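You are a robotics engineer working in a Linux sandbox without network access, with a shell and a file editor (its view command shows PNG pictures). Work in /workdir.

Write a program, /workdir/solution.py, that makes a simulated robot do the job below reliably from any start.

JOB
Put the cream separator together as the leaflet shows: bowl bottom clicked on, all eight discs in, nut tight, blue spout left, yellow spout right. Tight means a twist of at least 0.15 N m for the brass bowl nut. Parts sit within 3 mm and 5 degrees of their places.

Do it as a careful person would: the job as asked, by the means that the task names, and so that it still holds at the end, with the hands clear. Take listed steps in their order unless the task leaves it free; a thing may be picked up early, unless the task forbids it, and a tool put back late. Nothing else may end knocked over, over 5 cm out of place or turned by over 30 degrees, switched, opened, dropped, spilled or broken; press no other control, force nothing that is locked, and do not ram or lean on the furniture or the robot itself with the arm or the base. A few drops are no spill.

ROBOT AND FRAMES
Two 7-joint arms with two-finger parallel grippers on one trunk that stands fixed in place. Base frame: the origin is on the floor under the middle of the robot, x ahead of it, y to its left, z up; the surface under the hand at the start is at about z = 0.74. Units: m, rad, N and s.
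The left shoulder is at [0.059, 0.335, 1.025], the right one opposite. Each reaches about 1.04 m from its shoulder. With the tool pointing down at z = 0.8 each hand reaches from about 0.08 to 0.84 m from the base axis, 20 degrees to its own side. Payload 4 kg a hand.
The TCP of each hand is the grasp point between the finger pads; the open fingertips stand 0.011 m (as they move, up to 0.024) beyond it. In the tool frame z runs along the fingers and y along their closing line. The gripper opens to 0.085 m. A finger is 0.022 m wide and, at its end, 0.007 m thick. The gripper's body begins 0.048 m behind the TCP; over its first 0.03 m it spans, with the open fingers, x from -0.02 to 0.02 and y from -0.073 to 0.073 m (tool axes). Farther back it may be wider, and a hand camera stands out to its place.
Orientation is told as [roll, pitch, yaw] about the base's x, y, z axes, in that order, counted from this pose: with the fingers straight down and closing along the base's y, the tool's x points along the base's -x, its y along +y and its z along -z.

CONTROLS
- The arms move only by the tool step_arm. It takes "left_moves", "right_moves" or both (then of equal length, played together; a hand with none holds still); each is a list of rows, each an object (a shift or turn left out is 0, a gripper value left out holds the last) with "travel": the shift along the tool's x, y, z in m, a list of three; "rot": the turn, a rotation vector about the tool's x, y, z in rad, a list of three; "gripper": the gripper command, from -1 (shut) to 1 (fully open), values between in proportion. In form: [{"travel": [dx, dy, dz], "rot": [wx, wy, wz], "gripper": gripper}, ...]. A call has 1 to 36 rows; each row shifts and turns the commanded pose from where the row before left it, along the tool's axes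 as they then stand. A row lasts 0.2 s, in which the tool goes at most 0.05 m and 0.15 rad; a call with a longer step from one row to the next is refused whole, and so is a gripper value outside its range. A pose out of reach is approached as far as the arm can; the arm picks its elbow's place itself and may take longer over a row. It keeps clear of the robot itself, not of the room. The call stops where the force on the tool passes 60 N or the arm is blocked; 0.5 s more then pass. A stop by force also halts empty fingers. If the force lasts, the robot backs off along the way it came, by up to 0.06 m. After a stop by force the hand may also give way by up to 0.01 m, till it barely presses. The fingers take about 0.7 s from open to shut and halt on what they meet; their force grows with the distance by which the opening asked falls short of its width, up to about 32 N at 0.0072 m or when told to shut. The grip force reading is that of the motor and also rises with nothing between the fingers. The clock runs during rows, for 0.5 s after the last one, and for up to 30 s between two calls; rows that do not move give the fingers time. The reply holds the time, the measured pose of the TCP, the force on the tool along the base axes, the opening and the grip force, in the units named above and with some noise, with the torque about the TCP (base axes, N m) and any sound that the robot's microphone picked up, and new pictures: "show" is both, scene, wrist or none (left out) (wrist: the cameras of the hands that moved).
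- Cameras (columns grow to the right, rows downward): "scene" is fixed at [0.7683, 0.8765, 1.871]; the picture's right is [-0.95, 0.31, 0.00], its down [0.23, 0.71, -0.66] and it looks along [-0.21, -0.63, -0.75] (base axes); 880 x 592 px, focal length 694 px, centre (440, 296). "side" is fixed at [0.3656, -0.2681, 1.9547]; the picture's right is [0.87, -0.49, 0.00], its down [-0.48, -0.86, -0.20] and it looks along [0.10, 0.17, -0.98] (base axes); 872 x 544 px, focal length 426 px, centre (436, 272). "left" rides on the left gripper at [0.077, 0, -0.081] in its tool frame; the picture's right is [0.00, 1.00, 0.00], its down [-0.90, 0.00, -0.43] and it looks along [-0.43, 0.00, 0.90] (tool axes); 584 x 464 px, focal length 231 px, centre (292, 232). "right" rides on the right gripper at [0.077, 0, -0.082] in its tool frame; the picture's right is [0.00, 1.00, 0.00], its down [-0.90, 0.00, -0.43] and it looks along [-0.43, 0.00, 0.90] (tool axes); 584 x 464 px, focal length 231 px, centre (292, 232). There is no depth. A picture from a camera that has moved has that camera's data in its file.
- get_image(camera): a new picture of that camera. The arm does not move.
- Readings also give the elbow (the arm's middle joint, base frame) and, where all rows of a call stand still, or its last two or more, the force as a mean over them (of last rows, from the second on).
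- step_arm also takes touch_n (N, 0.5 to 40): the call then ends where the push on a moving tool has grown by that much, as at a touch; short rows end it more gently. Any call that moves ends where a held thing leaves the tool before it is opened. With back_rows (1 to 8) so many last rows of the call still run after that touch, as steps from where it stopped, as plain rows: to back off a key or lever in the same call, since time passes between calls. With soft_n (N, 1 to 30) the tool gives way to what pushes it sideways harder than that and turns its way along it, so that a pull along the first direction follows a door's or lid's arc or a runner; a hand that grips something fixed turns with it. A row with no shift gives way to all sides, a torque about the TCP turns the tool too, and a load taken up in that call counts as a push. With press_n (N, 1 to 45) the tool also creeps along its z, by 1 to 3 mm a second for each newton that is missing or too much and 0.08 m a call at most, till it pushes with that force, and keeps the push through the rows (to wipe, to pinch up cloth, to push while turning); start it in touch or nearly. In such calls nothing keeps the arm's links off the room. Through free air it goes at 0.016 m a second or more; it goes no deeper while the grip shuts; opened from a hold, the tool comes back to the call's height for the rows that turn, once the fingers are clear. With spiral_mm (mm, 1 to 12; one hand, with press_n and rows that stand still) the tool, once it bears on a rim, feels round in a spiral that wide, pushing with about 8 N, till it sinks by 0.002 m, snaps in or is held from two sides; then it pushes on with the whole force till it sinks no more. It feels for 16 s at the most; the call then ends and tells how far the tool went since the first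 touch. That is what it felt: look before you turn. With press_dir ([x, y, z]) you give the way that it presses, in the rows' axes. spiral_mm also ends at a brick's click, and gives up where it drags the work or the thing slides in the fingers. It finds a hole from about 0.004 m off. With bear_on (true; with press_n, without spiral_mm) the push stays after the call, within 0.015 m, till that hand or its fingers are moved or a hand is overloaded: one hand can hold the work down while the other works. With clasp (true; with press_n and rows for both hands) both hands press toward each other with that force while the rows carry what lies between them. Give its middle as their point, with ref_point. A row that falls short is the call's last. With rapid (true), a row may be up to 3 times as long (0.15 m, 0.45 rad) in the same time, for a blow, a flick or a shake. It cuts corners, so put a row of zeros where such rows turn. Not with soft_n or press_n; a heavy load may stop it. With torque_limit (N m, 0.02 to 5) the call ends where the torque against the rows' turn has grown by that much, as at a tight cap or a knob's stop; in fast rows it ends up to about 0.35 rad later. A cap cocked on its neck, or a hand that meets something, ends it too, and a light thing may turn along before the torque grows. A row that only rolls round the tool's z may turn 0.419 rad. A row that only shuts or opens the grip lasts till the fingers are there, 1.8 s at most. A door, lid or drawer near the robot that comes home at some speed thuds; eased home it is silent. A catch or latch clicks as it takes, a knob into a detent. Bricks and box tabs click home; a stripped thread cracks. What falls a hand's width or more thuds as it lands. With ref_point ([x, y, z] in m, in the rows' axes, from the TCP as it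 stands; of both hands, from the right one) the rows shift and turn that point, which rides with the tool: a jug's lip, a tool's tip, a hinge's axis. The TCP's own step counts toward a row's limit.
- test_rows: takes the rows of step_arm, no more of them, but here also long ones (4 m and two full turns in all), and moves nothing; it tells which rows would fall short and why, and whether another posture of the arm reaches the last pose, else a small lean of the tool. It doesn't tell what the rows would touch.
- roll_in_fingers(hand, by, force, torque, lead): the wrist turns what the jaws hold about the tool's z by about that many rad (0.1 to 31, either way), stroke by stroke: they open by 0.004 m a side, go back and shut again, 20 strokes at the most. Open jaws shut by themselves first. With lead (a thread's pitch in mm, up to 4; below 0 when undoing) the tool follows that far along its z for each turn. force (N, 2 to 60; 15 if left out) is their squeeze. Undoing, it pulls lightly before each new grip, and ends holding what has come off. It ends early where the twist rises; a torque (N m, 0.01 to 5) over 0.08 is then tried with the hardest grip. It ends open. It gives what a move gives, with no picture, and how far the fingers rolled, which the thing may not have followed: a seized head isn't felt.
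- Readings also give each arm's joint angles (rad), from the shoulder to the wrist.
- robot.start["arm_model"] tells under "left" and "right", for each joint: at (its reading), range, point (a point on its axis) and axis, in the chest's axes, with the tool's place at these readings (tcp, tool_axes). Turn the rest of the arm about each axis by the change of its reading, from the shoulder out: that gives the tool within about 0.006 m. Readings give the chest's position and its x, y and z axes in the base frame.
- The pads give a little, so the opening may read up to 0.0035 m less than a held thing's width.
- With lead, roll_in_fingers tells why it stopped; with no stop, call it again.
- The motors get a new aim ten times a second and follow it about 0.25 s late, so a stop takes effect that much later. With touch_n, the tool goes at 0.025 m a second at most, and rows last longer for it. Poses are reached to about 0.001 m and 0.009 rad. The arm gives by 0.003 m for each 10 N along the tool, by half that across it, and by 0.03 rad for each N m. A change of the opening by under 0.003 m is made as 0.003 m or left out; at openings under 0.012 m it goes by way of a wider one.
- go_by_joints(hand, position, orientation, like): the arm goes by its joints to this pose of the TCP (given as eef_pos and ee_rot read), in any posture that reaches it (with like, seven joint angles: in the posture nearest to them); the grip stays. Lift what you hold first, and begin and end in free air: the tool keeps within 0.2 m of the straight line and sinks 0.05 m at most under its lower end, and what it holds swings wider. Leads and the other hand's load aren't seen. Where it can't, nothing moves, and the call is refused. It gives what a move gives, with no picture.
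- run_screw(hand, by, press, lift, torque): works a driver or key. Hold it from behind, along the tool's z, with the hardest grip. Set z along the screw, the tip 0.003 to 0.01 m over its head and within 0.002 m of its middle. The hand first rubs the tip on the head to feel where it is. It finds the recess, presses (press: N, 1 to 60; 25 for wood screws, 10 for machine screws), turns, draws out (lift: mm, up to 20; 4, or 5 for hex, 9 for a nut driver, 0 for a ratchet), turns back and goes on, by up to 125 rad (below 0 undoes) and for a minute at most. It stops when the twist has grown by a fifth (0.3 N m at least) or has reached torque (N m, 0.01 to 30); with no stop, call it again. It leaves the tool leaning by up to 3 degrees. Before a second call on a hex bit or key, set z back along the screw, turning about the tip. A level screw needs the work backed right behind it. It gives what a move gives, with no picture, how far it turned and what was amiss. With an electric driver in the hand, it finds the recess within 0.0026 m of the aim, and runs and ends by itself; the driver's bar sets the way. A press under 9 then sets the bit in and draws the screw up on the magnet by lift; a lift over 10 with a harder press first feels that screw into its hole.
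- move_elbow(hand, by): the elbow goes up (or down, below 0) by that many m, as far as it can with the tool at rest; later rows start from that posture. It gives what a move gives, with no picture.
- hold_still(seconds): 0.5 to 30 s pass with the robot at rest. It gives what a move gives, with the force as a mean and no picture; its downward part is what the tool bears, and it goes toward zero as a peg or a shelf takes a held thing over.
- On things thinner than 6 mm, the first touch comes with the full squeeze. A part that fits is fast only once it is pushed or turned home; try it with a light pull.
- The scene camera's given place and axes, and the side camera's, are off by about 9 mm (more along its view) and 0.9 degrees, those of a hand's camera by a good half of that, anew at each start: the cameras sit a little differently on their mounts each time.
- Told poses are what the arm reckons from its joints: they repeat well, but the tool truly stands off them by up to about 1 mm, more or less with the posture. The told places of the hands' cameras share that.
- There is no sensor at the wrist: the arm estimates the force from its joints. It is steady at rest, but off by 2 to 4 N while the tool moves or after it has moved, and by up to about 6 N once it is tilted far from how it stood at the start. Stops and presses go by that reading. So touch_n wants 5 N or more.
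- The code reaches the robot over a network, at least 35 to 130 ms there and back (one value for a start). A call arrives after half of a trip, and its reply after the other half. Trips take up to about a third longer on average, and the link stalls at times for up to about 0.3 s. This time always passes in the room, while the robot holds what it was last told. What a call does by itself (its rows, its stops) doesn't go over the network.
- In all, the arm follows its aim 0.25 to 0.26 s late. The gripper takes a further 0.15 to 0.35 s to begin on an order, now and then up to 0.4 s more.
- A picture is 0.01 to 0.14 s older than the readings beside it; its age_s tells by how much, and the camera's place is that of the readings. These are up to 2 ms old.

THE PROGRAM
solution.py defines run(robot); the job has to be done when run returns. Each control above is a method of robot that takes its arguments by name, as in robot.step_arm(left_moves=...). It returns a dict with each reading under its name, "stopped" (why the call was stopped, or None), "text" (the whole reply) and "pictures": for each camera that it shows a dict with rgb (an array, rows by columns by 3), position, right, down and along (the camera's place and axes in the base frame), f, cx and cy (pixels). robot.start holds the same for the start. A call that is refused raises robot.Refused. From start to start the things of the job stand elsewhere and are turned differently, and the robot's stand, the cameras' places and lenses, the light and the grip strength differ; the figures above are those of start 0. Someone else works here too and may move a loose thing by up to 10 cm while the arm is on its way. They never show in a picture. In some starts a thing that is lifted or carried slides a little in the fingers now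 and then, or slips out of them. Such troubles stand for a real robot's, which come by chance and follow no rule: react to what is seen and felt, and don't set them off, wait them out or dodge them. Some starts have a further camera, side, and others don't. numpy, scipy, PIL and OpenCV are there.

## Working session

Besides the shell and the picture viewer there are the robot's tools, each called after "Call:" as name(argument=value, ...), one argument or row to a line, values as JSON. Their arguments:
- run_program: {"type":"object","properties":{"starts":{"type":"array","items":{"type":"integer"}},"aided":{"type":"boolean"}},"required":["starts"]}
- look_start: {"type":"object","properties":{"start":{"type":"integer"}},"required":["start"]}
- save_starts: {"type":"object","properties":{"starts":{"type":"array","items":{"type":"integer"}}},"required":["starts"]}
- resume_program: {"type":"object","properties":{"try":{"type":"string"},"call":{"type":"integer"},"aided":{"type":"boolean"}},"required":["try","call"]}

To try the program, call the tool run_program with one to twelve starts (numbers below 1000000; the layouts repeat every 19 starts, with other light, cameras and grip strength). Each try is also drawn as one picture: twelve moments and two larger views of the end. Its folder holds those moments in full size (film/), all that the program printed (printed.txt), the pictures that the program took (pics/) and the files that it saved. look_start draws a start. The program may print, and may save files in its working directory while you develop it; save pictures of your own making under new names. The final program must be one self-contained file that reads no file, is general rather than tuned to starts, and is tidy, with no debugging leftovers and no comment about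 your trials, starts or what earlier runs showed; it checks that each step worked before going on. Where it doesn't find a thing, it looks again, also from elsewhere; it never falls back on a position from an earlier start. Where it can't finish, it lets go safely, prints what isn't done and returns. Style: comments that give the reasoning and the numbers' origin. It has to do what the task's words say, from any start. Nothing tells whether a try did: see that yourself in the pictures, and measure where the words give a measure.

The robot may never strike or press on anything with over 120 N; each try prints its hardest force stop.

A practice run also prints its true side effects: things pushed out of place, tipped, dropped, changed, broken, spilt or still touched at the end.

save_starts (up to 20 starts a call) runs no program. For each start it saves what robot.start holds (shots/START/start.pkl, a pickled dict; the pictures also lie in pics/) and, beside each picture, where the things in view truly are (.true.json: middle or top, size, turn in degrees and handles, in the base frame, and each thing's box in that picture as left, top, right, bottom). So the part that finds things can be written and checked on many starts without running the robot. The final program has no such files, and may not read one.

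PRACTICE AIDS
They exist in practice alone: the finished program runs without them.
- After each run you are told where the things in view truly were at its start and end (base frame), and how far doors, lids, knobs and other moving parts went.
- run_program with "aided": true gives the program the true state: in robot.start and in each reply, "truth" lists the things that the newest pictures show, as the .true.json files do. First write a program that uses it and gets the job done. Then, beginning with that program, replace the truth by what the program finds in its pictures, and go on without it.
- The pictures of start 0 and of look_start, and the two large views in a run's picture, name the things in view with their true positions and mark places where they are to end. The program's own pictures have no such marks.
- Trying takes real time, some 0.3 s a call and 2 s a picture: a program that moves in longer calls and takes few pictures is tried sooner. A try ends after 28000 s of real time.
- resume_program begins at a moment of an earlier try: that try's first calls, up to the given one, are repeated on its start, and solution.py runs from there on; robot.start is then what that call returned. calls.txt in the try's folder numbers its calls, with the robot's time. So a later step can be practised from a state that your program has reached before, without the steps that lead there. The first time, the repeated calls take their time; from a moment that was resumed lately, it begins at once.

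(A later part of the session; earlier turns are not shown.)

```bash
cd /workdir && cat src/5_arms.py src/6_plans.py
```

```text
# ---------------------------------------------------------------------------------------------
# Arms
# ---------------------------------------------------------------------------------------------

DOWN = np.diag([1.0, -1.0, -1.0, 1.0])  # the tool with its fingers down and its camera ahead
TOLD_ZERO = np.diag([-1.0, 1.0, -1.0])  # the tool's axes at roll, pitch and yaw 0
UPPER_ARM, FOREARM, WRIST_TO_TCP = 0.4208, 0.3143, 0.3095  # from the robot's arm model


def posture(origin, facing, lean=0.0):
    """A tool pose whose camera stands out toward the bearing "facing"; a lean puts it on top."""
    return frame(origin=origin) @ spin(facing) @ pitch(-lean) @ DOWN


def lean_and_facing(pose):
    lean = swing(-UP, axis(pose))
    return lean, heading(turn(-lean) @ pose)


def raised(pose, height):
    return shift(z=height) @ pose


def rows_between(poses):
    return [{"travel": place(step).tolist(), "rot": rotation_vector(step).tolist()}
            for step in inverse(poses[:-1]) @ poses[1:]]


@lru_cache(None)
def hand_skin(opening):
    """Points over the hand up to the wrist, less the room that each needs: fingertips need none."""
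    points = [(x, *(corner + share * side)) for half, section in finger_pieces(opening)
              for corner, side in zip(section, np.roll(section, -1, 0) - section)
              for share in np.arange(0, 1, 1 / np.ceil(norm(side) / (7 * MM)))
              for x in np.linspace(-half, half, 4)]
    body = Turned([(0, 0), (47, 0), (47, 290), (0, 290)], shift(z=-362 * MM))
    camera = Block((80, 56, 95), shift(72 * MM, 0, -112 * MM))
    points = np.vstack([points] + [moved(solid.pose, solid.skin(20 * MM)) for solid in (body, camera)])
    return points, 7 * MM * ramp(points[:, 2], -30 * MM, -72 * MM)


class Hand:
    """One arm with its gripper and camera."""

    def __init__(self, robot, readings, side):
        self.robot, self.readings, self.side = robot, readings, side
        self.sign = 1 if side == "left" else -1
        self.shoulder = np.array([0.06, 0.332 * self.sign, 1.0248])
        self.home = posture((0.33, 0.52 * self.sign, 1.10), 0.0)  # clear of the other arm's work
        self.camera = self.brown = None  # the camera's told place on the tool; its table colour
        self.mount = np.eye(4)  # how the camera truly sits, from its told place
        self.load = self.grip = None  # the thing in the fingers, and how they have it
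        self.heard = ""  # the sounds during this hand's moves
        self.pose = self.measured if readings else None  # where the tool is aimed

    def reading(self, name):
        return np.array(self.readings[f"{self.side}_{name}"])

    @property
    def measured(self):
        axes = Rotation.from_euler("xyz", self.reading("ee_rot")).as_matrix() @ TOLD_ZERO
        return frame(axes, self.reading("eef_pos"))

    @property
    def opening(self):
        return float(self.reading("opening"))

    def shut_on(self, grip):
        """Whether the opening fits the grip. The pads give, so it may read 3.5 mm less."""
        return max(grip.width - 3.6 * MM, 0.5 * MM) < self.opening < grip.width + 4 * MM

    def wrist(self, poses):
        """Where the wrist is, from the shoulder."""
        return place(poses) - WRIST_TO_TCP * axis(poses) - self.shoulder

    def bearing(self, pose):
        return np.arctan2(*self.wrist(pose)[1::-1])

    def strain(self, poses):
        """How awkward each pose is for the arm with its elbow up: 0 at ease, infinite past a limit."""
        wrist = self.wrist(poses)
        stretch, outward = norm(wrist)[..., None], unit(wrist)
        along = (UPPER_ARM ** 2 - FOREARM ** 2 + stretch ** 2) / (2 * stretch)
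        upward = unit(UP - outward * outward[..., 2:])
        elbow = along * outward + np.sqrt(np.maximum(UPPER_ARM ** 2 - along ** 2, 0)) * upward
        bend = np.arccos(np.clip((unit(wrist - elbow) * axis(poses)).sum(-1), -1, 1))
        facing = np.arctan2(poses[..., 1, 0] + poses[..., 0, 1], poses[..., 0, 0] - poses[..., 1, 1])
        twist = wrap(facing - np.arctan2(wrist[..., 1], wrist[..., 0]))
        # The joints allow a stretch of 0.243 to 0.735 m, a bend of 2.04 and a twist of 3.05 rad.
        shares = np.array([ramp(stretch[..., 0], 0.66, 0.722), ramp(stretch[..., 0], 0.34, 0.255),
                           ramp(bend, 1.7, 2.0), ramp(abs(twist), 0.5, 2.7),
                           ramp(norm((wrist + self.shoulder)[..., :2]), 0.36, 0.2)])
        return np.where(shares.max(0) < 1, (shares ** 2).sum(0), np.inf)

    def path(self, goals, step=0.04, start=None):
        """The poses, a row apart, from the start through the goals; the last joint isn't overwound."""
        twist = -self.sign * self.reading("joint angles")[6] if start is None else 0.0
        poses = [self.pose if start is None else start]
        lean, facing = lean_and_facing(poses[0])
        facing = self.bearing(poses[0]) + twist + wrap(facing - self.bearing(poses[0]) - twist)
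        for goal in goals:
            new_lean, new_facing = lean_and_facing(goal)
            spun = wrap(new_facing - facing)
            if abs(spun) > 0.3:
                spun = self.bearing(goal) + wrap(new_facing - self.bearing(goal)) - facing
            origin, travel = place(poses[-1]), place(goal) - place(poses[-1])
            count = int(max(norm(travel) / step, (norm(new_lean - lean) + abs(spun)) / 0.14)) + 1
            shares = np.arange(1, count + 1)[:, None] / count
            poses += list(frame(origin=origin + shares * travel) @ turn(lean + shares * (new_lean - lean))
                          @ spin(facing + shares[:, 0] * spun) @ DOWN)
            lean, facing = new_lean, facing + spun
        return np.array(poses)

    def note(self, reply, aim=None):
        """Take in a reply, and give the reason for its stop.

        The arm hunts round its aim by half a millimetre. So the aim is reckoned from the rows,
        and gives way to the reading only as far as the two differ by more than that.
        """
        self.readings.update(reply)
        self.pose = self.measured
        if aim is not None and not reply["stopped"]:
            gap = place(aim) - place(self.pose)
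            self.pose = shift(*gap * 0.75 * ramp(norm(gap), 3 * MM, MM)) @ self.pose
        self.heard += "".join(line for line in reply["text"].split("\n") if line.startswith("heard"))
        if self.load is not None:
            self.load.pose = self.pose @ inverse(self.grip.pose)
        return reply["stopped"] or ""

    def call(self, control, aim=None, **arguments):
        try:
            return self.note(getattr(self.robot, control)(**arguments), aim)
        except self.robot.Refused as refusal:
            raise Trouble(f"{control} was refused: {refusal}") from None

    def step(self, rows, **options):
        aim = self.pose
        for row in rows:
            aim = aim @ motion(np.r_[row.get("travel", (0, 0, 0)), row.get("rot", (0, 0, 0))])
        stop = self.call("step_arm", aim, **{self.side + "_moves": rows}, **options)
        if "left the tool" in stop or (stop and not options):
            raise Trouble(stop)
        return stop

    def glide(self, *goals, step=0.04, **options):
        """Go through the goals; with touch_n, tell whether something was met on the way."""
        for _ in range(2):  # after a push, the arm's give makes the first go end short
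            rows, poses = [], self.path(goals, step)
            for row, pose in zip(rows_between(poses), poses[1:]):
                # The arm lags, and without a still row it would cut the corner at a goal.
                rows += [row, {}] if any(np.allclose(pose, goal) for goal in goals) else [row]
            for first in range(0, len(rows), 36):
                stop = self.step(rows[first:first + 36], **options)
                if "as was asked" in stop:
                    return True
                if stop:
                    raise Trouble(stop)
            if norm(place(self.pose) - place(goals[-1])) < 5 * MM:
                return False
            goals = goals[-1:]
        raise Trouble(f"the {self.side} arm fell short")

    def hit(self, goal):
        """Go to a near goal, and take out what is left of the way."""
        for _ in range(3):
            self.glide(goal, step=0.02)
            error = inverse(goal) @ self.pose
            if norm(place(error)) < 0.3 * MM and norm(rotation_vector(error)) < 0.3 * DEG:
                break

    def can_follow(self, goals):
        poses = self.path(goals)
        poses = poses[np.unique(np.linspace(0, len(poses) - 1, 37).round().astype(int))]
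        try:
            return "fall short" not in self.robot.test_rows(**{self.side + "_moves": rows_between(poses)})["text"]
        except self.robot.Refused:
            return False

    def set_jaws(self, opening):
        if abs(opening - self.opening) > 2 * MM or not opening:
            self.step([{"gripper": float(np.clip(opening / 0.0425 - 1, -1, 1))}])

    def unfold(self):
        """Go home by the joints, into the posture with the elbow up that strain() reckons with."""
        angles = [-0.61, 0.04, 0.0, 1.65, 0.0, 1.46, 0.61]
        self.call("go_by_joints", hand=self.side, position=place(self.home).tolist(),
                  orientation=[0.0, 0.0, np.pi], like=angles)

    def look(self):
        return View(self.robot.get_image(camera=self.side)["pictures"][self.side], self)


# ---------------------------------------------------------------------------------------------
# Grips and seats
# ---------------------------------------------------------------------------------------------

@dataclass(eq=False)
class Grip:
    pose: np.ndarray  # of the tool, in the part's frame
    width: float  # of what lies between the pads
    gap: float  # the opening for coming and going
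    cost: float = 0.0


def grips(width, gap, height, leans, radius=0, depth=0, inset=0, climb=0):
    """The grips on one place of a part, best lean first (mm and degrees).

    The pads close across the axis, or on a wall at the radius. They meet the part at the height,
    and their ends reach past that by the depth. Where a leaning pad's lower corner would hit
    something, the pad touches nearer to that corner by the inset, or higher by up to the climb.
    """
    return [Grip(posture(np.array([0, side, height + climb * np.sin(lean * DEG)]) * MM, 0.0, way * lean * DEG)
                 @ shift(way * inset * (lean > 0) * MM, 0, depth * MM - finger_reach(width * MM)),
                 width * MM, gap * MM, 0.3 * rank + (way < 0) * (lean / 45) ** 2)  # camera best on top
            for rank, lean in enumerate(leans) for way in ((1, -1) if lean else (1,))
            for side in sorted({radius, -radius})]


def turned_round(choices):
    """The grips all round a part whose turn matters, so that one grip means one turn."""
    return [replace(grip, pose=spin(angle * DEG) @ grip.pose) for grip in choices for angle in range(0, 360, 20)]


GRIPS = {
    BOTTOM: grips(16, 34, 58, (0, 25, 50, 60, 70, 80, 90, 108), depth=9),
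    # The ring's seat is so near the tube that an upright finger's linkage would hit the tube.
    RING: grips(5, 12, 1.5, (45, 55, 35), radius=34.5, inset=11),
    DISC: grips(25.6, 40, 21, (0, 9, 15), climb=3),  # the fingertips stand on the shoulder
    TOP_DISC: grips(26, 40, 24, (0, 12, 25), climb=5),
    HOOD: grips(34, 48, 80, (0, 12, 25), climb=2),
    NUT: grips(29.4, 43, 1.5, (0, 15, 30), inset=6, climb=5),
    BLUE: turned_round(grips(3, 20, 84, (0, 15, 30), radius=56.5, depth=8)),
    YELLOW: turned_round(grips(3, 20, 24, (0, 15, 30), radius=56.5, depth=8)),
    CHAMBER: grips(3, 20, 32, (0, 15, 30), radius=56.5, depth=8),
    FLOAT: grips(15.6, 30, 12.5, (0, 15, 30), inset=6, climb=5),
    TANK: grips(2, 20, 55, (0, 15, 30), radius=68.5, depth=10),
    PLUG: grips(21.6, 36, 70.5, (0, 15, 30, 45, 60, 85), depth=7),
}


@dataclass
class Step:
    """A step of the leaflet. Heights are those of the part's foot over the table, in mm."""

    kind: Kind
    host: Kind  # the part whose middle it is aimed at
    seat: float  # where it ends
    stop: float  # where the way down in the fingers ends
    facing: float = 0.0  # degrees from ahead to the left, for a spout


STEPS = [
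    Step(BOTTOM, BASE, 67, 68),  # it rests on its catch till it is pressed
    Step(RING, BOTTOM, 75, 79.5),  # the outer finger meets the bowl's rim
    # The discs stack 6 mm apart. Under 87.5 mm the tube's end would meet the palm.
    *[Step(DISC, BOTTOM, 77 + 6 * number, max(77 + 6 * number, 87.5)) for number in range(8)],
    Step(TOP_DISC, BOTTOM, 125, 125),
    Step(HOOD, BOTTOM, 80.5, 80.5),
    Step(NUT, BOTTOM, 169, 176.5),  # it rests on the start of the thread
    Step(BLUE, NUT, 60, 60, facing=90),
    Step(YELLOW, BLUE, 146, 146, facing=-90),
    Step(CHAMBER, YELLOW, 172, 172),
    Step(FLOAT, CHAMBER, 184.5, 184.5),
    Step(TANK, CHAMBER, 206, 206),
    Step(PLUG, TANK, 215, 215),
]


# ---------------------------------------------------------------------------------------------
# Planning
# ---------------------------------------------------------------------------------------------

FAR = 20 * MM  # room beyond this makes no difference
LIFT = 35 * MM  # of the straight way up from a grip


def room_among(things, points, needs=0.0):
    """The least room that the points have from the things, beyond what each needs."""
    needs = np.broadcast_to(needs, points.shape[:-1]).ravel()
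    points, least = points.reshape(-1, 3), FAR
    points, needs = points[points[:, 2] < TABLE + 0.33], needs[points[:, 2] < TABLE + 0.33]
    for thing in things:
        near = ((points - thing.middle) ** 2).sum(1) < (thing.kind.bound + 1.5 * FAR) ** 2
        if near.any():
            least = min(least, (thing.distance(points[near]) - needs[near]).min())
    return least


class Scene:
    """What is known of the table and the things on it, and the ways between them."""

    def __init__(self, table, things):
        self.table, self.things = table, things
        self.refused = []  # (hand, tool pose) where an arm was blocked or fell short

    def but(self, thing):
        return without(self.things, thing)

    def fitted(self):
        return [thing for thing in self.things if thing.fitted]

    def top(self):
        """The height of the separator as far as it is built."""
        return max(thing.skin[:, 2].max() for thing in self.fitted())

    def seat(self, step, height):
        return shift(*place(self.fitted()[0].pose)[:2], TABLE + height * MM) @ spin(step.facing * DEG)

    def off_axis(self, thing):
        return norm((thing.middle - self.fitted()[0].middle)[:2])

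    def lift(self, thing):
        """How far the thing has to go straight up to be free of the separator, or of the table."""
        floor = self.top() + 12 * MM if self.off_axis(thing) < 20 * MM else TABLE + LIFT
        return max(floor - thing.skin[:, 2].min(), 0.0)

    def room(self, tools, opening, load=None, grip=None):
        """The least room of the hand and its load at the tool poses, from the things and the wall."""
        points, needs = hand_skin(round(opening, 3))
        if grip is not None:
            carried = moved(inverse(grip.pose), load.kind.skin[::1 + len(load.kind.skin) // 500])
            points, needs = np.vstack([points, carried]), np.r_[needs, np.zeros(len(carried))]
        points = moved(tools, points)
        wall = self.table[:, 0].max() + FAR - points[..., 0].max()  # one may stand behind the table
        return min(wall, room_among(self.but(load), points, needs))

    def strain(self, hand, tools):
        """The arm's strain, and more near the poses that it has refused."""
        strain = hand.strain(tools)
        for other, pose in self.refused:
            if other is hand:
                unlike = norm((tools - pose)[..., :3, :3].reshape(*strain.shape, 9)) \
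                    + norm(place(tools) - place(pose)) / 0.25
                strain = strain + 4 * ramp(unlike, 0.9, 0.0)
        return strain

    def route(self, hand, start, goal, opening, load=None, grip=None):
        """The corners of the lowest way with good room: up, across and down. None if there is none."""
        heights = np.array([0, 20, 45, 75, 110, 150, 200, 260]) * MM

        def climbs(pose):
            """The heights over the pose that the hand gets to, and the room that it has there."""
            steps = np.arange(0, heights[-1] + MM, 15 * MM)
            free = [self.room(raised(pose, step), opening, load, grip) for step in steps]
            least = min(free[0], 4 * MM) - MM
            return [height for height in heights if np.isfinite(hand.strain(raised(pose, height)))
                    and min(free[:int(height / (15 * MM)) + 1]) > max(least, 0) or not height]

        ways = [[raised(start, up), raised(goal, over)]
                for up, over in sorted(product(climbs(start), climbs(goal)), key=sum)]
        # An arm that is stretched far gains height by drawing in; one near its shoulder goes round it.
        ways += [[first, frame(last[:3, :3], middle), last] for first, last in ways
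                 for middle in [hand.shoulder + WRIST_TO_TCP * axis(last)
                                + 0.5 * unit(hand.wrist(first) + hand.wrist(last))]]
        rooms = []
        for way in ways:
            poses = hand.path(way[1:], 0.025, start=way[0])
            if np.isfinite(hand.strain(poses[1:])).all():
                rooms.append((self.room(poses, opening, load, grip), -len(rooms), way))
                if rooms[-1][0] > 14 * MM:
                    break
        if not rooms or max(rooms)[0] < 3 * MM:
            return None
        corners = [start, *max(rooms)[2], goal]
        return [pose for before, pose in zip(corners, corners[1:]) if not np.allclose(before, pose)] or [goal]

    def viewpoints(self, hand, thing, like, distance):
        """Poses from which the camera has the thing clear of the fingers, nearest to "like" first."""
        sight = np.array([-np.sin(18 * DEG), 0, np.cos(18 * DEG)])  # the fingertips begin at 35 degrees
        facings, leans, extras = lattice(np.arange(12) * 30 * DEG, np.array([-15, 0, 15, 30]) * DEG, [0, 0.06, 0.12]).T
        turned = posture(thing.middle, facings + lean_and_facing(like)[1], leans)
        tools = np.vstack([turned, [frame(like[:3, :3], thing.middle)]])
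        extras = np.r_[extras, 0]
        tools = tools @ frame(origin=-place(hand.camera) - np.outer(distance + extras, sight))
        costs = self.strain(hand, tools) + 10 * extras + norm((tools - like)[:, :3, :3].reshape(-1, 9))
        top = thing.skin[thing.skin[:, 2] >= thing.middle[2]][::5]
        for index in np.argsort(costs)[:np.isfinite(costs).sum()]:
            if self.room(tools[index], hand.opening) > 12 * MM:
                eye = place(tools[index] @ hand.camera)
                hidden = np.any([other.hides(top, eye) for other in self.but(thing) if not thing.fitted], 0)
                if np.mean(hidden) < 0.25:
                    yield tools[index]

    def free_spots(self, thing, count):
        """Roomy places on the table, apart from each other, that both arms may get to."""
        spots = lattice(np.arange(0.3, 0.75, 0.02), np.arange(-0.4, 0.41, 0.02), [TABLE])
        radius = norm(thing.kind.skin[:, :2]).max() if not thing.lies else thing.kind.bound
        outlines = [other.footprint() for other in self.but(thing)]
        rooms = np.array([min(inside(self.table, spot), *(-inside(outline, spot) for outline in outlines))
                          for spot in spots]) - radius
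        merits = np.where(rooms > 10 * MM, np.minimum(rooms, 0.05) - 0.08 * norm(spots - (0.45, 0, TABLE)), -np.inf)
        chosen = []
        while len(chosen) < count and np.isfinite(merits.max()):
            chosen.append(spots[merits.argmax()])
            merits[norm(spots - chosen[-1]) < 0.08] = -np.inf
        return chosen


@dataclass
class Leg:
    """One pick and place: the tool's poses at both ends, and how far it rises over the second."""

    cost: float
    hand: Hand
    grip: Grip
    start: np.ndarray
    end: np.ndarray
    hover: float
    final: bool  # whether it ends in the seat rather than on the table


class Planner:
    """Weighs the ways to get one thing into its seat."""

    def __init__(self, scene, thing, step):
        self.scene, self.thing, self.step = scene, thing, step
        self.seat = scene.seat(step, step.stop)
        self.known = {}

    def best_turn(self, hand, grip, pose):
        """The cost and tool pose of the best turn of the grip about the thing at this pose."""
        key = hand, grip, pose.tobytes()
            self.known[key] = min(self.turns(hand, grip, pose), key=lambda pair: pair[0])

    def turns(self, hand, grip, pose):
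        yield np.inf, None
        there, seated = Thing(self.thing.kind, pose), pose is self.seat
        if seated and there.kind is NUT and tilt(grip.pose @ DOWN) > 10 * DEG:
            return  # the wrist has to turn it about its axis
        angles = np.arange(0, 360, 360 if there.kind.span else 15) * DEG
        tools = pose @ spin(angles) @ grip.pose
        strains = self.scene.strain(hand, tools) / 2 \
            + self.scene.strain(hand, raised(tools, self.scene.lift(there))) / 2
        points, needs = hand_skin(round(grip.gap, 3))
        best = np.inf
        for index in np.argsort(strains):
            if strains[index] >= best:
                break
            own = moved(tools[index], points)
            if (own[:, 2] - needs).min() < TABLE + 0.5 * MM \
                    or (grip is not hand.grip and room_among([there], own, needs) <= 0):
                continue
            heights = np.array([4, 20, 50] if seated else [0, 15, 35]) * MM
            opening = grip.width + 4 * MM if seated else grip.gap
            room = self.scene.room(raised(tools[index], heights), opening, self.thing)
            if room > 0.7 * MM:
                cost = strains[index] + (1 if seated else 3) * ramp(room, 12 * MM, 0) ** 2
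                best = min(best, cost)
                yield cost, tools[index]

    def legs(self, choices, start, goal):
        """The legs from one pose of the thing to another, cheapest first. No start: it is held."""
        found = []
        for hand, grip in choices:
            cost, first = (0.0, hand.pose) if start is None else self.best_turn(hand, grip, start)
            if np.isfinite(cost):
                more, last = self.best_turn(hand, grip, goal)
                if np.isfinite(more):
                    found.append(Leg(cost + more + grip.cost, hand, grip, first, last,
                                     self.scene.lift(Thing(self.thing.kind, goal)), goal is self.seat))
        return sorted(found, key=lambda leg: leg.cost)

    def stops(self):
        """Poses on the table where the thing may wait for another grip."""
        kind = self.thing.kind
        rests = [rest for rest in kind.rests() if tilt(rest) < DEG or (self.thing.lies and Thing(kind, rest).lies)]
        return [shift(*spot[:2]) @ spin(angle * DEG) @ rest
                for spot in self.scene.free_spots(self.thing, 3 if kind.span else 6) for rest in rests
                for angle in range(0, 360, 120 if kind.span else 45 if tilt(rest) > DEG else 360)]

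    def options(self, hands, holder=None, to_seat=True):
        """The next legs that lead to the seat, the best first."""
        every = list(product(hands, GRIPS[self.thing.kind]))
        choices, start = (every, self.thing.pose) if holder is None else ([(holder, holder.grip)], None)
        direct = self.legs(choices, start, self.seat) if to_seat else []
        easy = [leg for leg in direct if leg.cost < 3.5]
        yield from easy[:6]
        others = direct[len(easy):][:4]
        onward = [choice for choice in every if np.isfinite(self.best_turn(*choice, self.seat)[0])]
        for stop in self.stops():
            for leg in self.legs(choices, start, stop)[:2]:
                seconds = self.legs(onward, stop, self.seat)
                if seconds or holder:
                    others.append(replace(leg, cost=leg.cost + 1 + (seconds[0].cost if seconds else 20)))
        yield from sorted(others, key=lambda leg: leg.cost)[:12]
```

```bash
cd /workdir && cat src/7_job.py
```

```text
# ---------------------------------------------------------------------------------------------
# The job
# ---------------------------------------------------------------------------------------------

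# Where the left hand first looks from (x, y, z, facing and lean in degrees); the right one
# mirrors it. All are higher than the leaflet, the highest thing. The last two face sideways,
# which tells a shifted camera from shifted things.
SURVEY = [(0.40, 0.52, 1.05, 20, 10), (0.36, 0.28, 1.04, 0, 10), (0.55, 0.44, 1.05, 15, 25), (0.56, 0.18, 1.05, -15, 25),
          (0.50, -0.02, 1.05, -30, 20), (0.48, 0.0, 1.04, -130, 5), (0.48, 0.02, 1.04, 70, 5)]
SURE = 0.42  # the least fit of a thing that counts as seen
NUT_TWIST = 0.4  # N m: well over the 0.15 asked for, and the fingers still hold it
THREAD = 1.5  # mm, the pitch of the nut


class Job:
    def __init__(self, robot):
        self.robot, readings = robot, dict(robot.start)
        self.hands = [Hand(robot, readings, side) for side in ("left", "right")]
        self.scene = None
        self.missing = []  # things that aren't where they were believed to be
        self.to_do = list(STEPS)
        self.placed = None  # a thing let go in its seat, and not yet checked
        self.failures = 0  # with the present grip
        self.tight = False  # the nut

    # ----- Getting about -----

    def make_way(self, hand):
        """Send the other hand home."""
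        for other in self.hands:
            if other is not hand and norm(place(other.pose) - place(other.home)) > 20 * MM:
                self.travel(other, other.home)

    def can_follow(self, hand, goals):
        self.make_way(hand)  # the robot counts the other arm as in the way
        return hand.can_follow(goals)

    def go(self, hand, goal):
        """Take the hand to a pose by a way that is clear."""
        self.make_way(hand)
        self.travel(hand, goal)

    def travel(self, hand, goal):
        way = self.scene.route(hand, hand.pose, goal, hand.opening, hand.load, hand.grip)
        try:
            if way is None:
                raise Trouble(f"no clear way for the {hand.side} hand")
            hand.glide(*way, step=0.03 if hand.load else 0.045)
        except Trouble as trouble:
            if "left the tool" not in str(trouble):
                self.scene.refused.append((hand, goal))
            raise

    def look_at(self, hand, thing, like, distance=0.14):
        for tool in islice(self.scene.viewpoints(hand, thing, like, distance + 1.2 * thing.kind.bound), 6):
            way = self.scene.route(hand, hand.pose, tool, hand.opening)
            if way and self.can_follow(hand, way):
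                self.go(hand, tool)
                return hand.look()
        raise Trouble(f"the {hand.side} hand can't get a view of the {thing.kind.name}")

    def look_round(self, hand, thing, like):
        """Views of the thing, more of them each time: the first like that pose, then from the sides."""
        views = [self.look_at(hand, thing, like)]
        yield views
        for angle in (70, -70):
            views.append(self.look_at(hand, thing, posture((0, 0, 0), lean_and_facing(like)[1] + angle * DEG)))
            yield views

    # ----- Finding things -----

    def survey(self):
        """Take pictures of the whole table."""
        for hand in self.hands:
            hand.unfold()
        views = []
        for hand in self.hands:
            for x, y, z, facing, lean in SURVEY:
                hand.glide(posture((x, hand.sign * y, z), hand.sign * facing * DEG, lean * DEG))
                views.append(hand.look())
            hand.glide(raised(hand.pose, 0.04), hand.home)
        return views

    def take_stock(self, views):
        """Find the table, the things on it, and how the hand cameras truly sit."""
        table = Colours(views).table()
        for hand in self.hands:
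            own = [view for view in views if view.hand is hand]
            own.sort(key=lambda view: -np.sum(view.paints["green"][view.free], dtype=float))
            base = next((found for view in own for found in find([BASE], [view], [], table)), None)
            if base is None:
                raise Trouble(f"the {hand.side} camera doesn't show the base")
            adjust([base], own, [0.02, 0.02, 0, 0, 0, 0], reaches=(28, 10, 4, 2), hand=hand)
            for view in own:
                view.mask_fingers()
        table = Colours(views).table()
        wanted = [BASE, LEAFLET, STAND, REST] + [step.kind for step in STEPS]
        things = find(wanted, views, [], table)
        for hand in self.hands:
            marks = [replace(thing) for thing in things if not thing.lies and thing.kind not in (RING, LEAFLET)]
            adjust(marks, [view for view in views if view.hand is hand], [3 * MM, 3 * MM, 0, 0, 0, 0],
                   marks, (4, 2, 1.5, 1.5), hand=hand)
        things += find(wanted, views, things, table)  # the truer mounts may bring out more
        self.scene = Scene(table, things)
        for thing in things:
            thing.fitted = thing.kind is BASE
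            settle(thing, best_views(thing, views, 8), things)
        if BASE in wanted:
            raise Trouble("the base isn't to be seen")
        self.missing = [Thing(kind, self.scene.seat(STEPS[0], 0)) for kind in wanted if kind in GRIPS]

    def search(self):
        """Look for what is missing: first where it was, then all over the table."""
        middle, views = self.scene.table.mean(0), []
        spots = [np.r_[middle + (corner - middle) * share, TABLE]
                 for corner in self.scene.table for share in (0.25, 0.6)]
        last = place(self.missing[0].pose) * (1, 1, 0) + TABLE * UP
        spots = [last, last] + sorted(spots, key=lambda spot: norm(spot - last))
        for number, spot in enumerate(spots):
            hand = min(self.hands, key=lambda hand: norm(spot - hand.shoulder))
            hand.set_jaws(0.085 if hand.pose[2, 3] > self.scene.top() + 0.03 else hand.opening)
            like = posture(spot, np.arctan2(*(spot - hand.shoulder)[1::-1]) + (-1) ** number * 70 * DEG, 15 * DEG)
            try:
                views.append(self.look_at(hand, Thing(NUT, frame(origin=spot)), like, 0.3))
            except Trouble:
                continue
            if len(views) < 2:
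                continue
            for thing in find([thing.kind for thing in self.missing], views, self.scene.things, self.scene.table):
                settle(thing, best_views(thing, views), self.scene.things)
                self.scene.things.append(thing)
                self.missing.remove(next(other for other in self.missing if other.kind is thing.kind))
            if not self.missing:
                return
        raise Trouble("not found: " + ", ".join(thing.kind.name for thing in self.missing))

    def lose(self, thing):
        self.scene.things.remove(thing)
        self.missing.append(thing)

    def inspect(self, hand, thing, like):
        """Look at the thing from near by and correct its pose; its neighbours must be in place too."""
        views, others, believed = [], self.scene.but(thing), thing.pose
        for views in self.look_round(hand, thing, like):
            if len(views) > (thing.propped or thing.kind is RING):  # one view doesn't tell height and tilt
                thing.pose = believed
                match(thing, views, others, slides(thing, 9 * MM, 1.5 * MM), soft=True)
                if settle(thing, views, others) > SURE:
                    break
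        else:
            self.lose(thing)
        for other in others:
            if other.kind in GRIPS and not other.fitted and norm(other.middle - thing.middle) < 0.2:
                rest, view = self.scene.but(other), views[0]
                pixels = view.project(other.skin)[0]
                if view.read(view.free, pixels).all() and len(view.lines(other, rest)[0]) > 3 * FEW \
                        and match(replace(other), [view], rest, slides(other, 4 * MM, MM)) < 0.3:
                    self.lose(other)
        if self.missing:
            raise Trouble("not where it was: " + ", ".join(thing.kind.name for thing in self.missing))

    def find_in_fingers(self, hand, view):
        """Correct the grip by the picture. A part may slide along the pads and turn between them."""
        load, others = hand.load, self.scene.but(hand.load)
        load.pose = view.tool @ inverse(hand.grip.pose)
        pads = view.tool @ shift(z=finger_reach(hand.opening) - 5 * MM)
        slips = lattice(spread(6 * MM, 2 * MM), [0], spread(9 * MM, 3 * MM), [0], spread(24 * DEG, 3 * DEG), [0])
        fits = []
        for start in (np.eye(4)[None], pads @ motion(slips) @ inverse(pads)):
            trial = replace(load)
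            match(trial, [view], others, start, soft=True)
            adjust([trial], [view], [2 * MM, 0.7 * MM, MM, 2 * DEG, 3 * DEG, DEG], others, (5, 3, 2, 1.5, 1.5), pads)
            fits.append((match(trial, [view], others) + (0 if fits else 0.03), trial.pose))
        fit, load.pose = max(fits, key=lambda pair: pair[0])
        hand.grip = replace(hand.grip, pose=inverse(load.pose) @ view.tool)
        if fit < 0.33:
            raise Trouble(f"the {load.kind.name} isn't seen in the fingers")

    def find_host(self, view, step):
        """Correct the separator's place as this arm, standing so, sees it."""
        host = next(thing for thing in self.scene.fitted() if thing.kind is step.host)
        if unit(view.eye - host.middle)[2] < 0.7 or not view.read(view.free, view.project(host.skin)[0]).mean() > 0.3:
            return  # a flat or partial view tells less than is known
        seen = replace(host)
        adjust([seen], [view], [1.5 * MM, 1.5 * MM, 0, 0, 0, 0], self.scene.but(host), (4, 2, 1.5, 1.5))
        if match(seen, [view], self.scene.but(host)) > 0.3:
            change = seen.pose @ inverse(host.pose)
            for thing in self.scene.fitted():
                thing.pose = change @ thing.pose

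    # ----- Handling -----

    def choose(self, thing, step, holder=None, to_seat=True):
        """The best leg whose way is clear and within the arm's reach."""
        for leg in Planner(self.scene, thing, step).options(self.hands, holder, to_seat):
            hand, grip = leg.hand, replace(leg.grip, pose=inverse(thing.pose) @ leg.start)
            lifted = raised(leg.start, self.scene.lift(thing))
            way = self.scene.route(hand, lifted, raised(leg.end, leg.hover), grip.width, thing, grip)
            lead = [] if holder else [raised(leg.start, 3 * LIFT), leg.start, lifted]
            if way and self.can_follow(hand, lead + way + [leg.end]):
                return leg
        raise Trouble(f"no way found to bring the {thing.kind.name} to its place")

    def take(self, thing, step):
        """Pick the thing up and give the hand that has it; none if it has to be planned anew."""
        leg, planned = self.choose(thing, step), thing.pose
        hand, grip = leg.hand, leg.grip
        self.inspect(hand, thing, leg.start)
        if norm(thing.skin - moved(planned, thing.kind.skin)).max() > 4 * MM:
            return None
        tool = thing.pose @ inverse(planned) @ leg.start
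        hand.set_jaws(grip.gap)
        self.go(hand, raised(tool, LIFT))
        hand.hit(raised(tool, LIFT))
        if hand.glide(raised(tool, 4 * MM), step=0.01, touch_n=15):
            raise Trouble(f"the fingers met something on the way to the {thing.kind.name}")
        if thing.kind is DISC and grip.width < 30 * MM:
            # Its neck is only 5 mm high, and fingers that have less than all of it ride over it.
            # So they close in first, and then bear lightly on the shoulder as they shut.
            hand.hit(raised(tool, 3 * MM))
            hand.set_jaws(grip.width + 3.5 * MM)
            hand.glide(raised(tool, -1.3 * MM), step=2 * MM)
        else:
            hand.hit(tool)
        hand.set_jaws(0)
        if not hand.shut_on(grip):
            opening = hand.opening
            hand.set_jaws(grip.gap)
            raise Trouble(f"the fingers shut to {opening / MM:.0f} mm, which isn't the {thing.kind.name}")
        hand.load, hand.grip, thing.propped = thing, replace(grip, pose=inverse(thing.pose) @ tool), False
        hand.glide(raised(tool, self.scene.lift(thing)), step=0.012)
        self.find_in_fingers(hand, hand.look())
        return hand

    def let_go(self, hand):
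        gap, hand.load, hand.grip = hand.grip.gap, None, None
        hand.set_jaws(gap)
        hand.glide(raised(hand.pose, 8 * MM), raised(hand.pose, LIFT), step=0.012)

    def lower(self, hand, height):
        """Lower the load till its foot is at the height; tell whether it met something first."""
        # 2 mm a row keeps the push under 10 N more, though a stop comes a quarter second late.
        for left, row in ((10 * MM, 4 * MM), (0, 2 * MM)):
            way = place(hand.load.pose)[2] - height - left
            if way > 0 and hand.glide(raised(hand.pose, -way), step=row, touch_n=7):
                return True
        return False

    def feel_in(self, hand):
        """Push down lightly and feel round till the load finds its way in."""
        down = hand.pose[:3, :3].T @ -UP
        hand.step([{}] * 2, press_n=8, spiral_mm=5, press_dir=down.tolist())

    def set_down(self, hand, leg):
        """Put the load on the table where the leg ends."""
        load, goal = hand.load, leg.end @ inverse(hand.grip.pose)
        self.go(hand, raised(leg.end, LIFT))
        self.find_in_fingers(hand, hand.look())
        hand.hit(raised(goal @ hand.grip.pose, LIFT / 2))
        self.lower(hand, place(goal)[2] - 3 * MM)
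        load.pose = goal
        self.let_go(hand)

    def aim(self, hand, step, axes, height):
        """See the load and its host in one picture, and bring the load so high over its seat."""
        view = hand.look()
        self.find_in_fingers(hand, view)
        self.find_host(view, step)
        tool = raised(frame(axes, place(self.scene.seat(step, step.stop))) @ hand.grip.pose, height)
        if norm(rotation_vector(inverse(view.tool) @ tool)) > 6 * DEG:
            raise Trouble(f"the {step.kind.name} has turned in the fingers")
        hand.hit(tool)

    def insert(self, hand, leg, step):
        """Carry the load over its seat and lower it in."""
        load, goal = hand.load, leg.end @ inverse(hand.grip.pose)
        # From a little to the side, the load doesn't hide its seat from the camera.
        hover = raised(leg.end, leg.hover)
        away = unit((place(goal) - place(hover @ hand.camera)) * (1, 1, 0))
        for share in (1, 0.5, 0):
            aside = shift(*away * share * (norm(load.kind.skin[:, :2]).max() + 15 * MM)) @ hover
            if hand.strain(aside) < 2 and self.scene.room(aside, hand.opening, load, hand.grip) > 5 * MM:
                break
        self.go(hand, aside)
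        self.aim(hand, step, goal[:3, :3], leg.hover)
        height = place(goal)[2]
        if step.kind is RING:  # it has 1 mm of play in the bowl, so it is aimed again from close by
            self.lower(hand, height + 8 * MM)
            self.aim(hand, step, goal[:3, :3], 8 * MM)

        beyond = 0 if step.kind is DISC and step.stop > step.seat else 3 * MM
        last = np.inf
        for _ in range(6):
            touched = self.lower(hand, height - beyond)
            if touched and last - 2 * MM < place(load.pose)[2] > height + 3.5 * MM:
                self.feel_in(hand)  # not at the first touch, which may be the force reading's noise
            last = place(load.pose)[2]
            if last < height + 3.5 * MM:
                return
        raise Trouble(f"the {load.kind.name} stays {(last - height) / MM:.0f} mm too high")

    def handiest(self, tools, thing):
        """Of the tool poses for shut fingers at the thing: the hand and the pose that suit best."""
        def cost(choice):
            room = self.scene.room(raised(choice[1], np.array([0, 0.02])), 0, thing)
            return self.scene.strain(choice[0], raised(choice[1], 0.02)) + 9 * ramp(room, 3 * MM, 0)

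        return min(product(self.hands, tools), key=cost)

    def click(self, bottom):
        """Press the bowl bottom's tube with shut fingertips till its catch is heard to take."""
        end = moved(bottom.pose, UP[None] * BOTTOM.height)[0] + finger_reach(0) * UP
        hand, tool = self.handiest(posture(end, np.arange(12) * 30 * DEG), bottom)
        hand.set_jaws(0)
        self.go(hand, raised(tool, 0.02))
        hand.hit(raised(tool, 0.01))
        hand.glide(raised(tool, -4 * MM), step=2 * MM, touch_n=7)
        for force in (20, 30, 38, 45):
            if "snap" not in hand.heard:
                hand.step([{}] * 6, press_n=force)
        hand.glide(raised(hand.pose, LIFT), step=0.012)
        if "snap" not in hand.heard:
            raise Trouble("the bowl bottom didn't click")

    def nudge(self, ring, seen):
        """Where the ring rests on the bowl's rim, push it inward with a fingertip till it drops.

        The tip passes 2.3 mm over the rim, and so over the ring once that is in.
        """
        outward = unit(-axis(seen.pose) * (1, 1, 0))
        tip, bearing = place(ring.pose) + 41 * MM * outward + 8.3 * MM * UP, np.arctan2(*outward[1::-1])
        facings, leans = lattice(bearing + np.array([-90, 90]) * DEG, np.array([30, 45]) * DEG).T
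        hand, tool = self.handiest(posture(tip, facings, leans) @ shift(11 * MM, 0, -finger_reach(0)), ring)
        outside = shift(*14 * MM * outward) @ tool
        hand.set_jaws(0)
        self.go(hand, raised(outside, 0.02))
        hand.hit(outside)
        hand.glide(tool, step=2 * MM, touch_n=7)
        hand.glide(outside, raised(outside, LIFT), step=0.012)

    def roll(self, hand, nut, turns):
        """Roll the nut by so many turns at the most; give the reason for the stop, and the turns."""
        stop = hand.call("roll_in_fingers", hand=hand.side, by=2 * np.pi * turns, force=15,
                         torque=NUT_TWIST, lead=np.copysign(THREAD, turns))
        return stop

    def tighten(self, hand, nut):
        """Run the nut down its thread till the wrist feels the twist."""
        for number in range(6):
            if number or hand.load is None:
                # The fingertips may sink by two turns' lead in a call, and must stay clear of the hood.
                tips = place(nut.pose) + (2 + 2 * THREAD) * MM * UP
                tool = posture(tips + finger_reach(29.4 * MM) * UP, lean_and_facing(hand.pose)[1])
                if norm(place(tool) - place(hand.pose)) > 10 * MM:
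                    hand, tool = self.handiest(tool @ spin(np.arange(12) * 30 * DEG), nut)
                    hand.set_jaws(43 * MM)
                    self.go(hand, raised(tool, LIFT))
                hand.hit(tool)
            hand.load = hand.grip = None
            stop = self.roll(hand, nut, 2)
            if stop:
                break
        hand.glide(raised(hand.pose, LIFT), step=0.012)
        if "torque asked for" not in stop:
            raise Trouble(f"the nut didn't get tight: {stop}")
        self.tight = True

    # ----- The steps -----

    def nearest(self, thing):
        return min(self.hands, key=lambda hand: norm(place(hand.pose) - thing.middle))

    def check(self, thing):
        """Look at a part in its seat. Give it as it is seen, its fit, and whether it sits well."""
        hand, others = self.nearest(thing), self.scene.but(thing)
        for views in self.look_round(hand, thing, hand.pose):
            seen = replace(thing, fitted=False, propped=True)
            if thing.kind is not RING:
                match(seen, views, others, shift(z=np.arange(-6, 12) * MM))
            adjust([seen], views, [1.5 * MM, 1.5 * MM, 3 * MM, 4 * DEG, 4 * DEG, 5 * DEG * thing.aimed],
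                   others, (3, 3, 2, 1.5, 1.5))
            fit, error = fit_of(seen, views, others), inverse(thing.pose) @ seen.pose
            good = fit > SURE and abs(place(error)[2]) < 2.8 * MM and tilt(error) < 2.5 * DEG \
                and abs(heading(error)) * thing.aimed < 3 * DEG
            self.report(thing, seen, fit, views)
            if good and len(views) > (thing.kind is RING):
                break
        return seen, fit, good

    def release(self, thing, step):
        thing.pose, thing.fitted, self.placed = self.scene.seat(step, step.seat), True, thing

    def attempt(self, step):
        """Go on with the step from how things stand; tell whether it is done."""
        if self.placed is None:
            hand = next((hand for hand in self.hands if hand.load), None)
            if hand is None:
                if self.missing:
                    self.search()
                loose = [thing for thing in self.scene.things if thing.kind is step.kind and not thing.fitted]
                hand, self.failures = self.take(min(loose, key=self.scene.off_axis), step), 0
                if hand is None:
                    return False
            thing = hand.load
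            leg = self.choose(thing, step, hand, to_seat=self.failures < 3)
            if not leg.final:
                self.set_down(hand, leg)
                return False
            self.insert(hand, leg, step)
            self.release(thing, step)
            if step.kind is NUT:
                self.tighten(hand, thing)
            else:
                self.let_go(hand)
        thing = self.placed
        thing.pose = self.scene.seat(step, step.seat)
        if step.kind is NUT and not self.tight:
            self.tighten(self.nearest(thing), thing)
        seen, fit, good = self.check(thing)
        if not good and step.kind is RING and fit > SURE:
            self.nudge(thing, seen)
            return False
        if not good:
            print(f"the {step.kind.name} doesn't sit well")
        if step.kind is BOTTOM and not any("snap" in hand.heard for hand in self.hands):
            self.click(seen)
        self.placed = None
        return True

    def recover(self, step):
        """After trouble: see what the fingers still hold, and take them straight up into free air."""
        self.failures += 1
        for hand in self.hands:
            load = hand.load
            if load is not None:
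                hand.call("hold_still", seconds=1.0)
                if not hand.shut_on(hand.grip) and hand.opening < hand.grip.width:
                    hand.load = hand.grip = None
                    if self.scene.off_axis(load) < 6 * MM:  # it may have fallen into its seat
                        self.release(load, step)
                    else:
                        self.lose(load)
                    hand.set_jaws(30 * MM)
            if hand.load is not None:
                hand.glide(raised(hand.pose, self.scene.lift(load)), step=0.012)
            elif self.scene.room(hand.pose, hand.opening) < 8 * MM or hand.pose[2, 3] < TABLE + 0.06:
                hand.glide(raised(hand.pose, LIFT), step=0.012)

    def assemble(self):
        self.take_stock(self.survey())
        while self.to_do:
            step, troubled = self.to_do[0], False
            for _ in range(14):
                try:
                    if troubled:
                        self.recover(step)
                    troubled = False
                    if self.attempt(step):
                        break
                except Trouble as trouble:
                    print(f"{step.kind.name}: {trouble}")
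                    troubled = True
            else:
                raise Trouble(f"the {step.kind.name} wouldn't go in")
            self.to_do.pop(0)
        for hand in self.hands:
            self.travel(hand, hand.home)


def run(robot):
    job = Job(robot)
    try:
        job.assemble()
        print("The separator is put together.")
    except Trouble as trouble:
        print(f"Gave up: {trouble}. Not done: " + ", ".join(step.kind.name for step in job.to_do))
```

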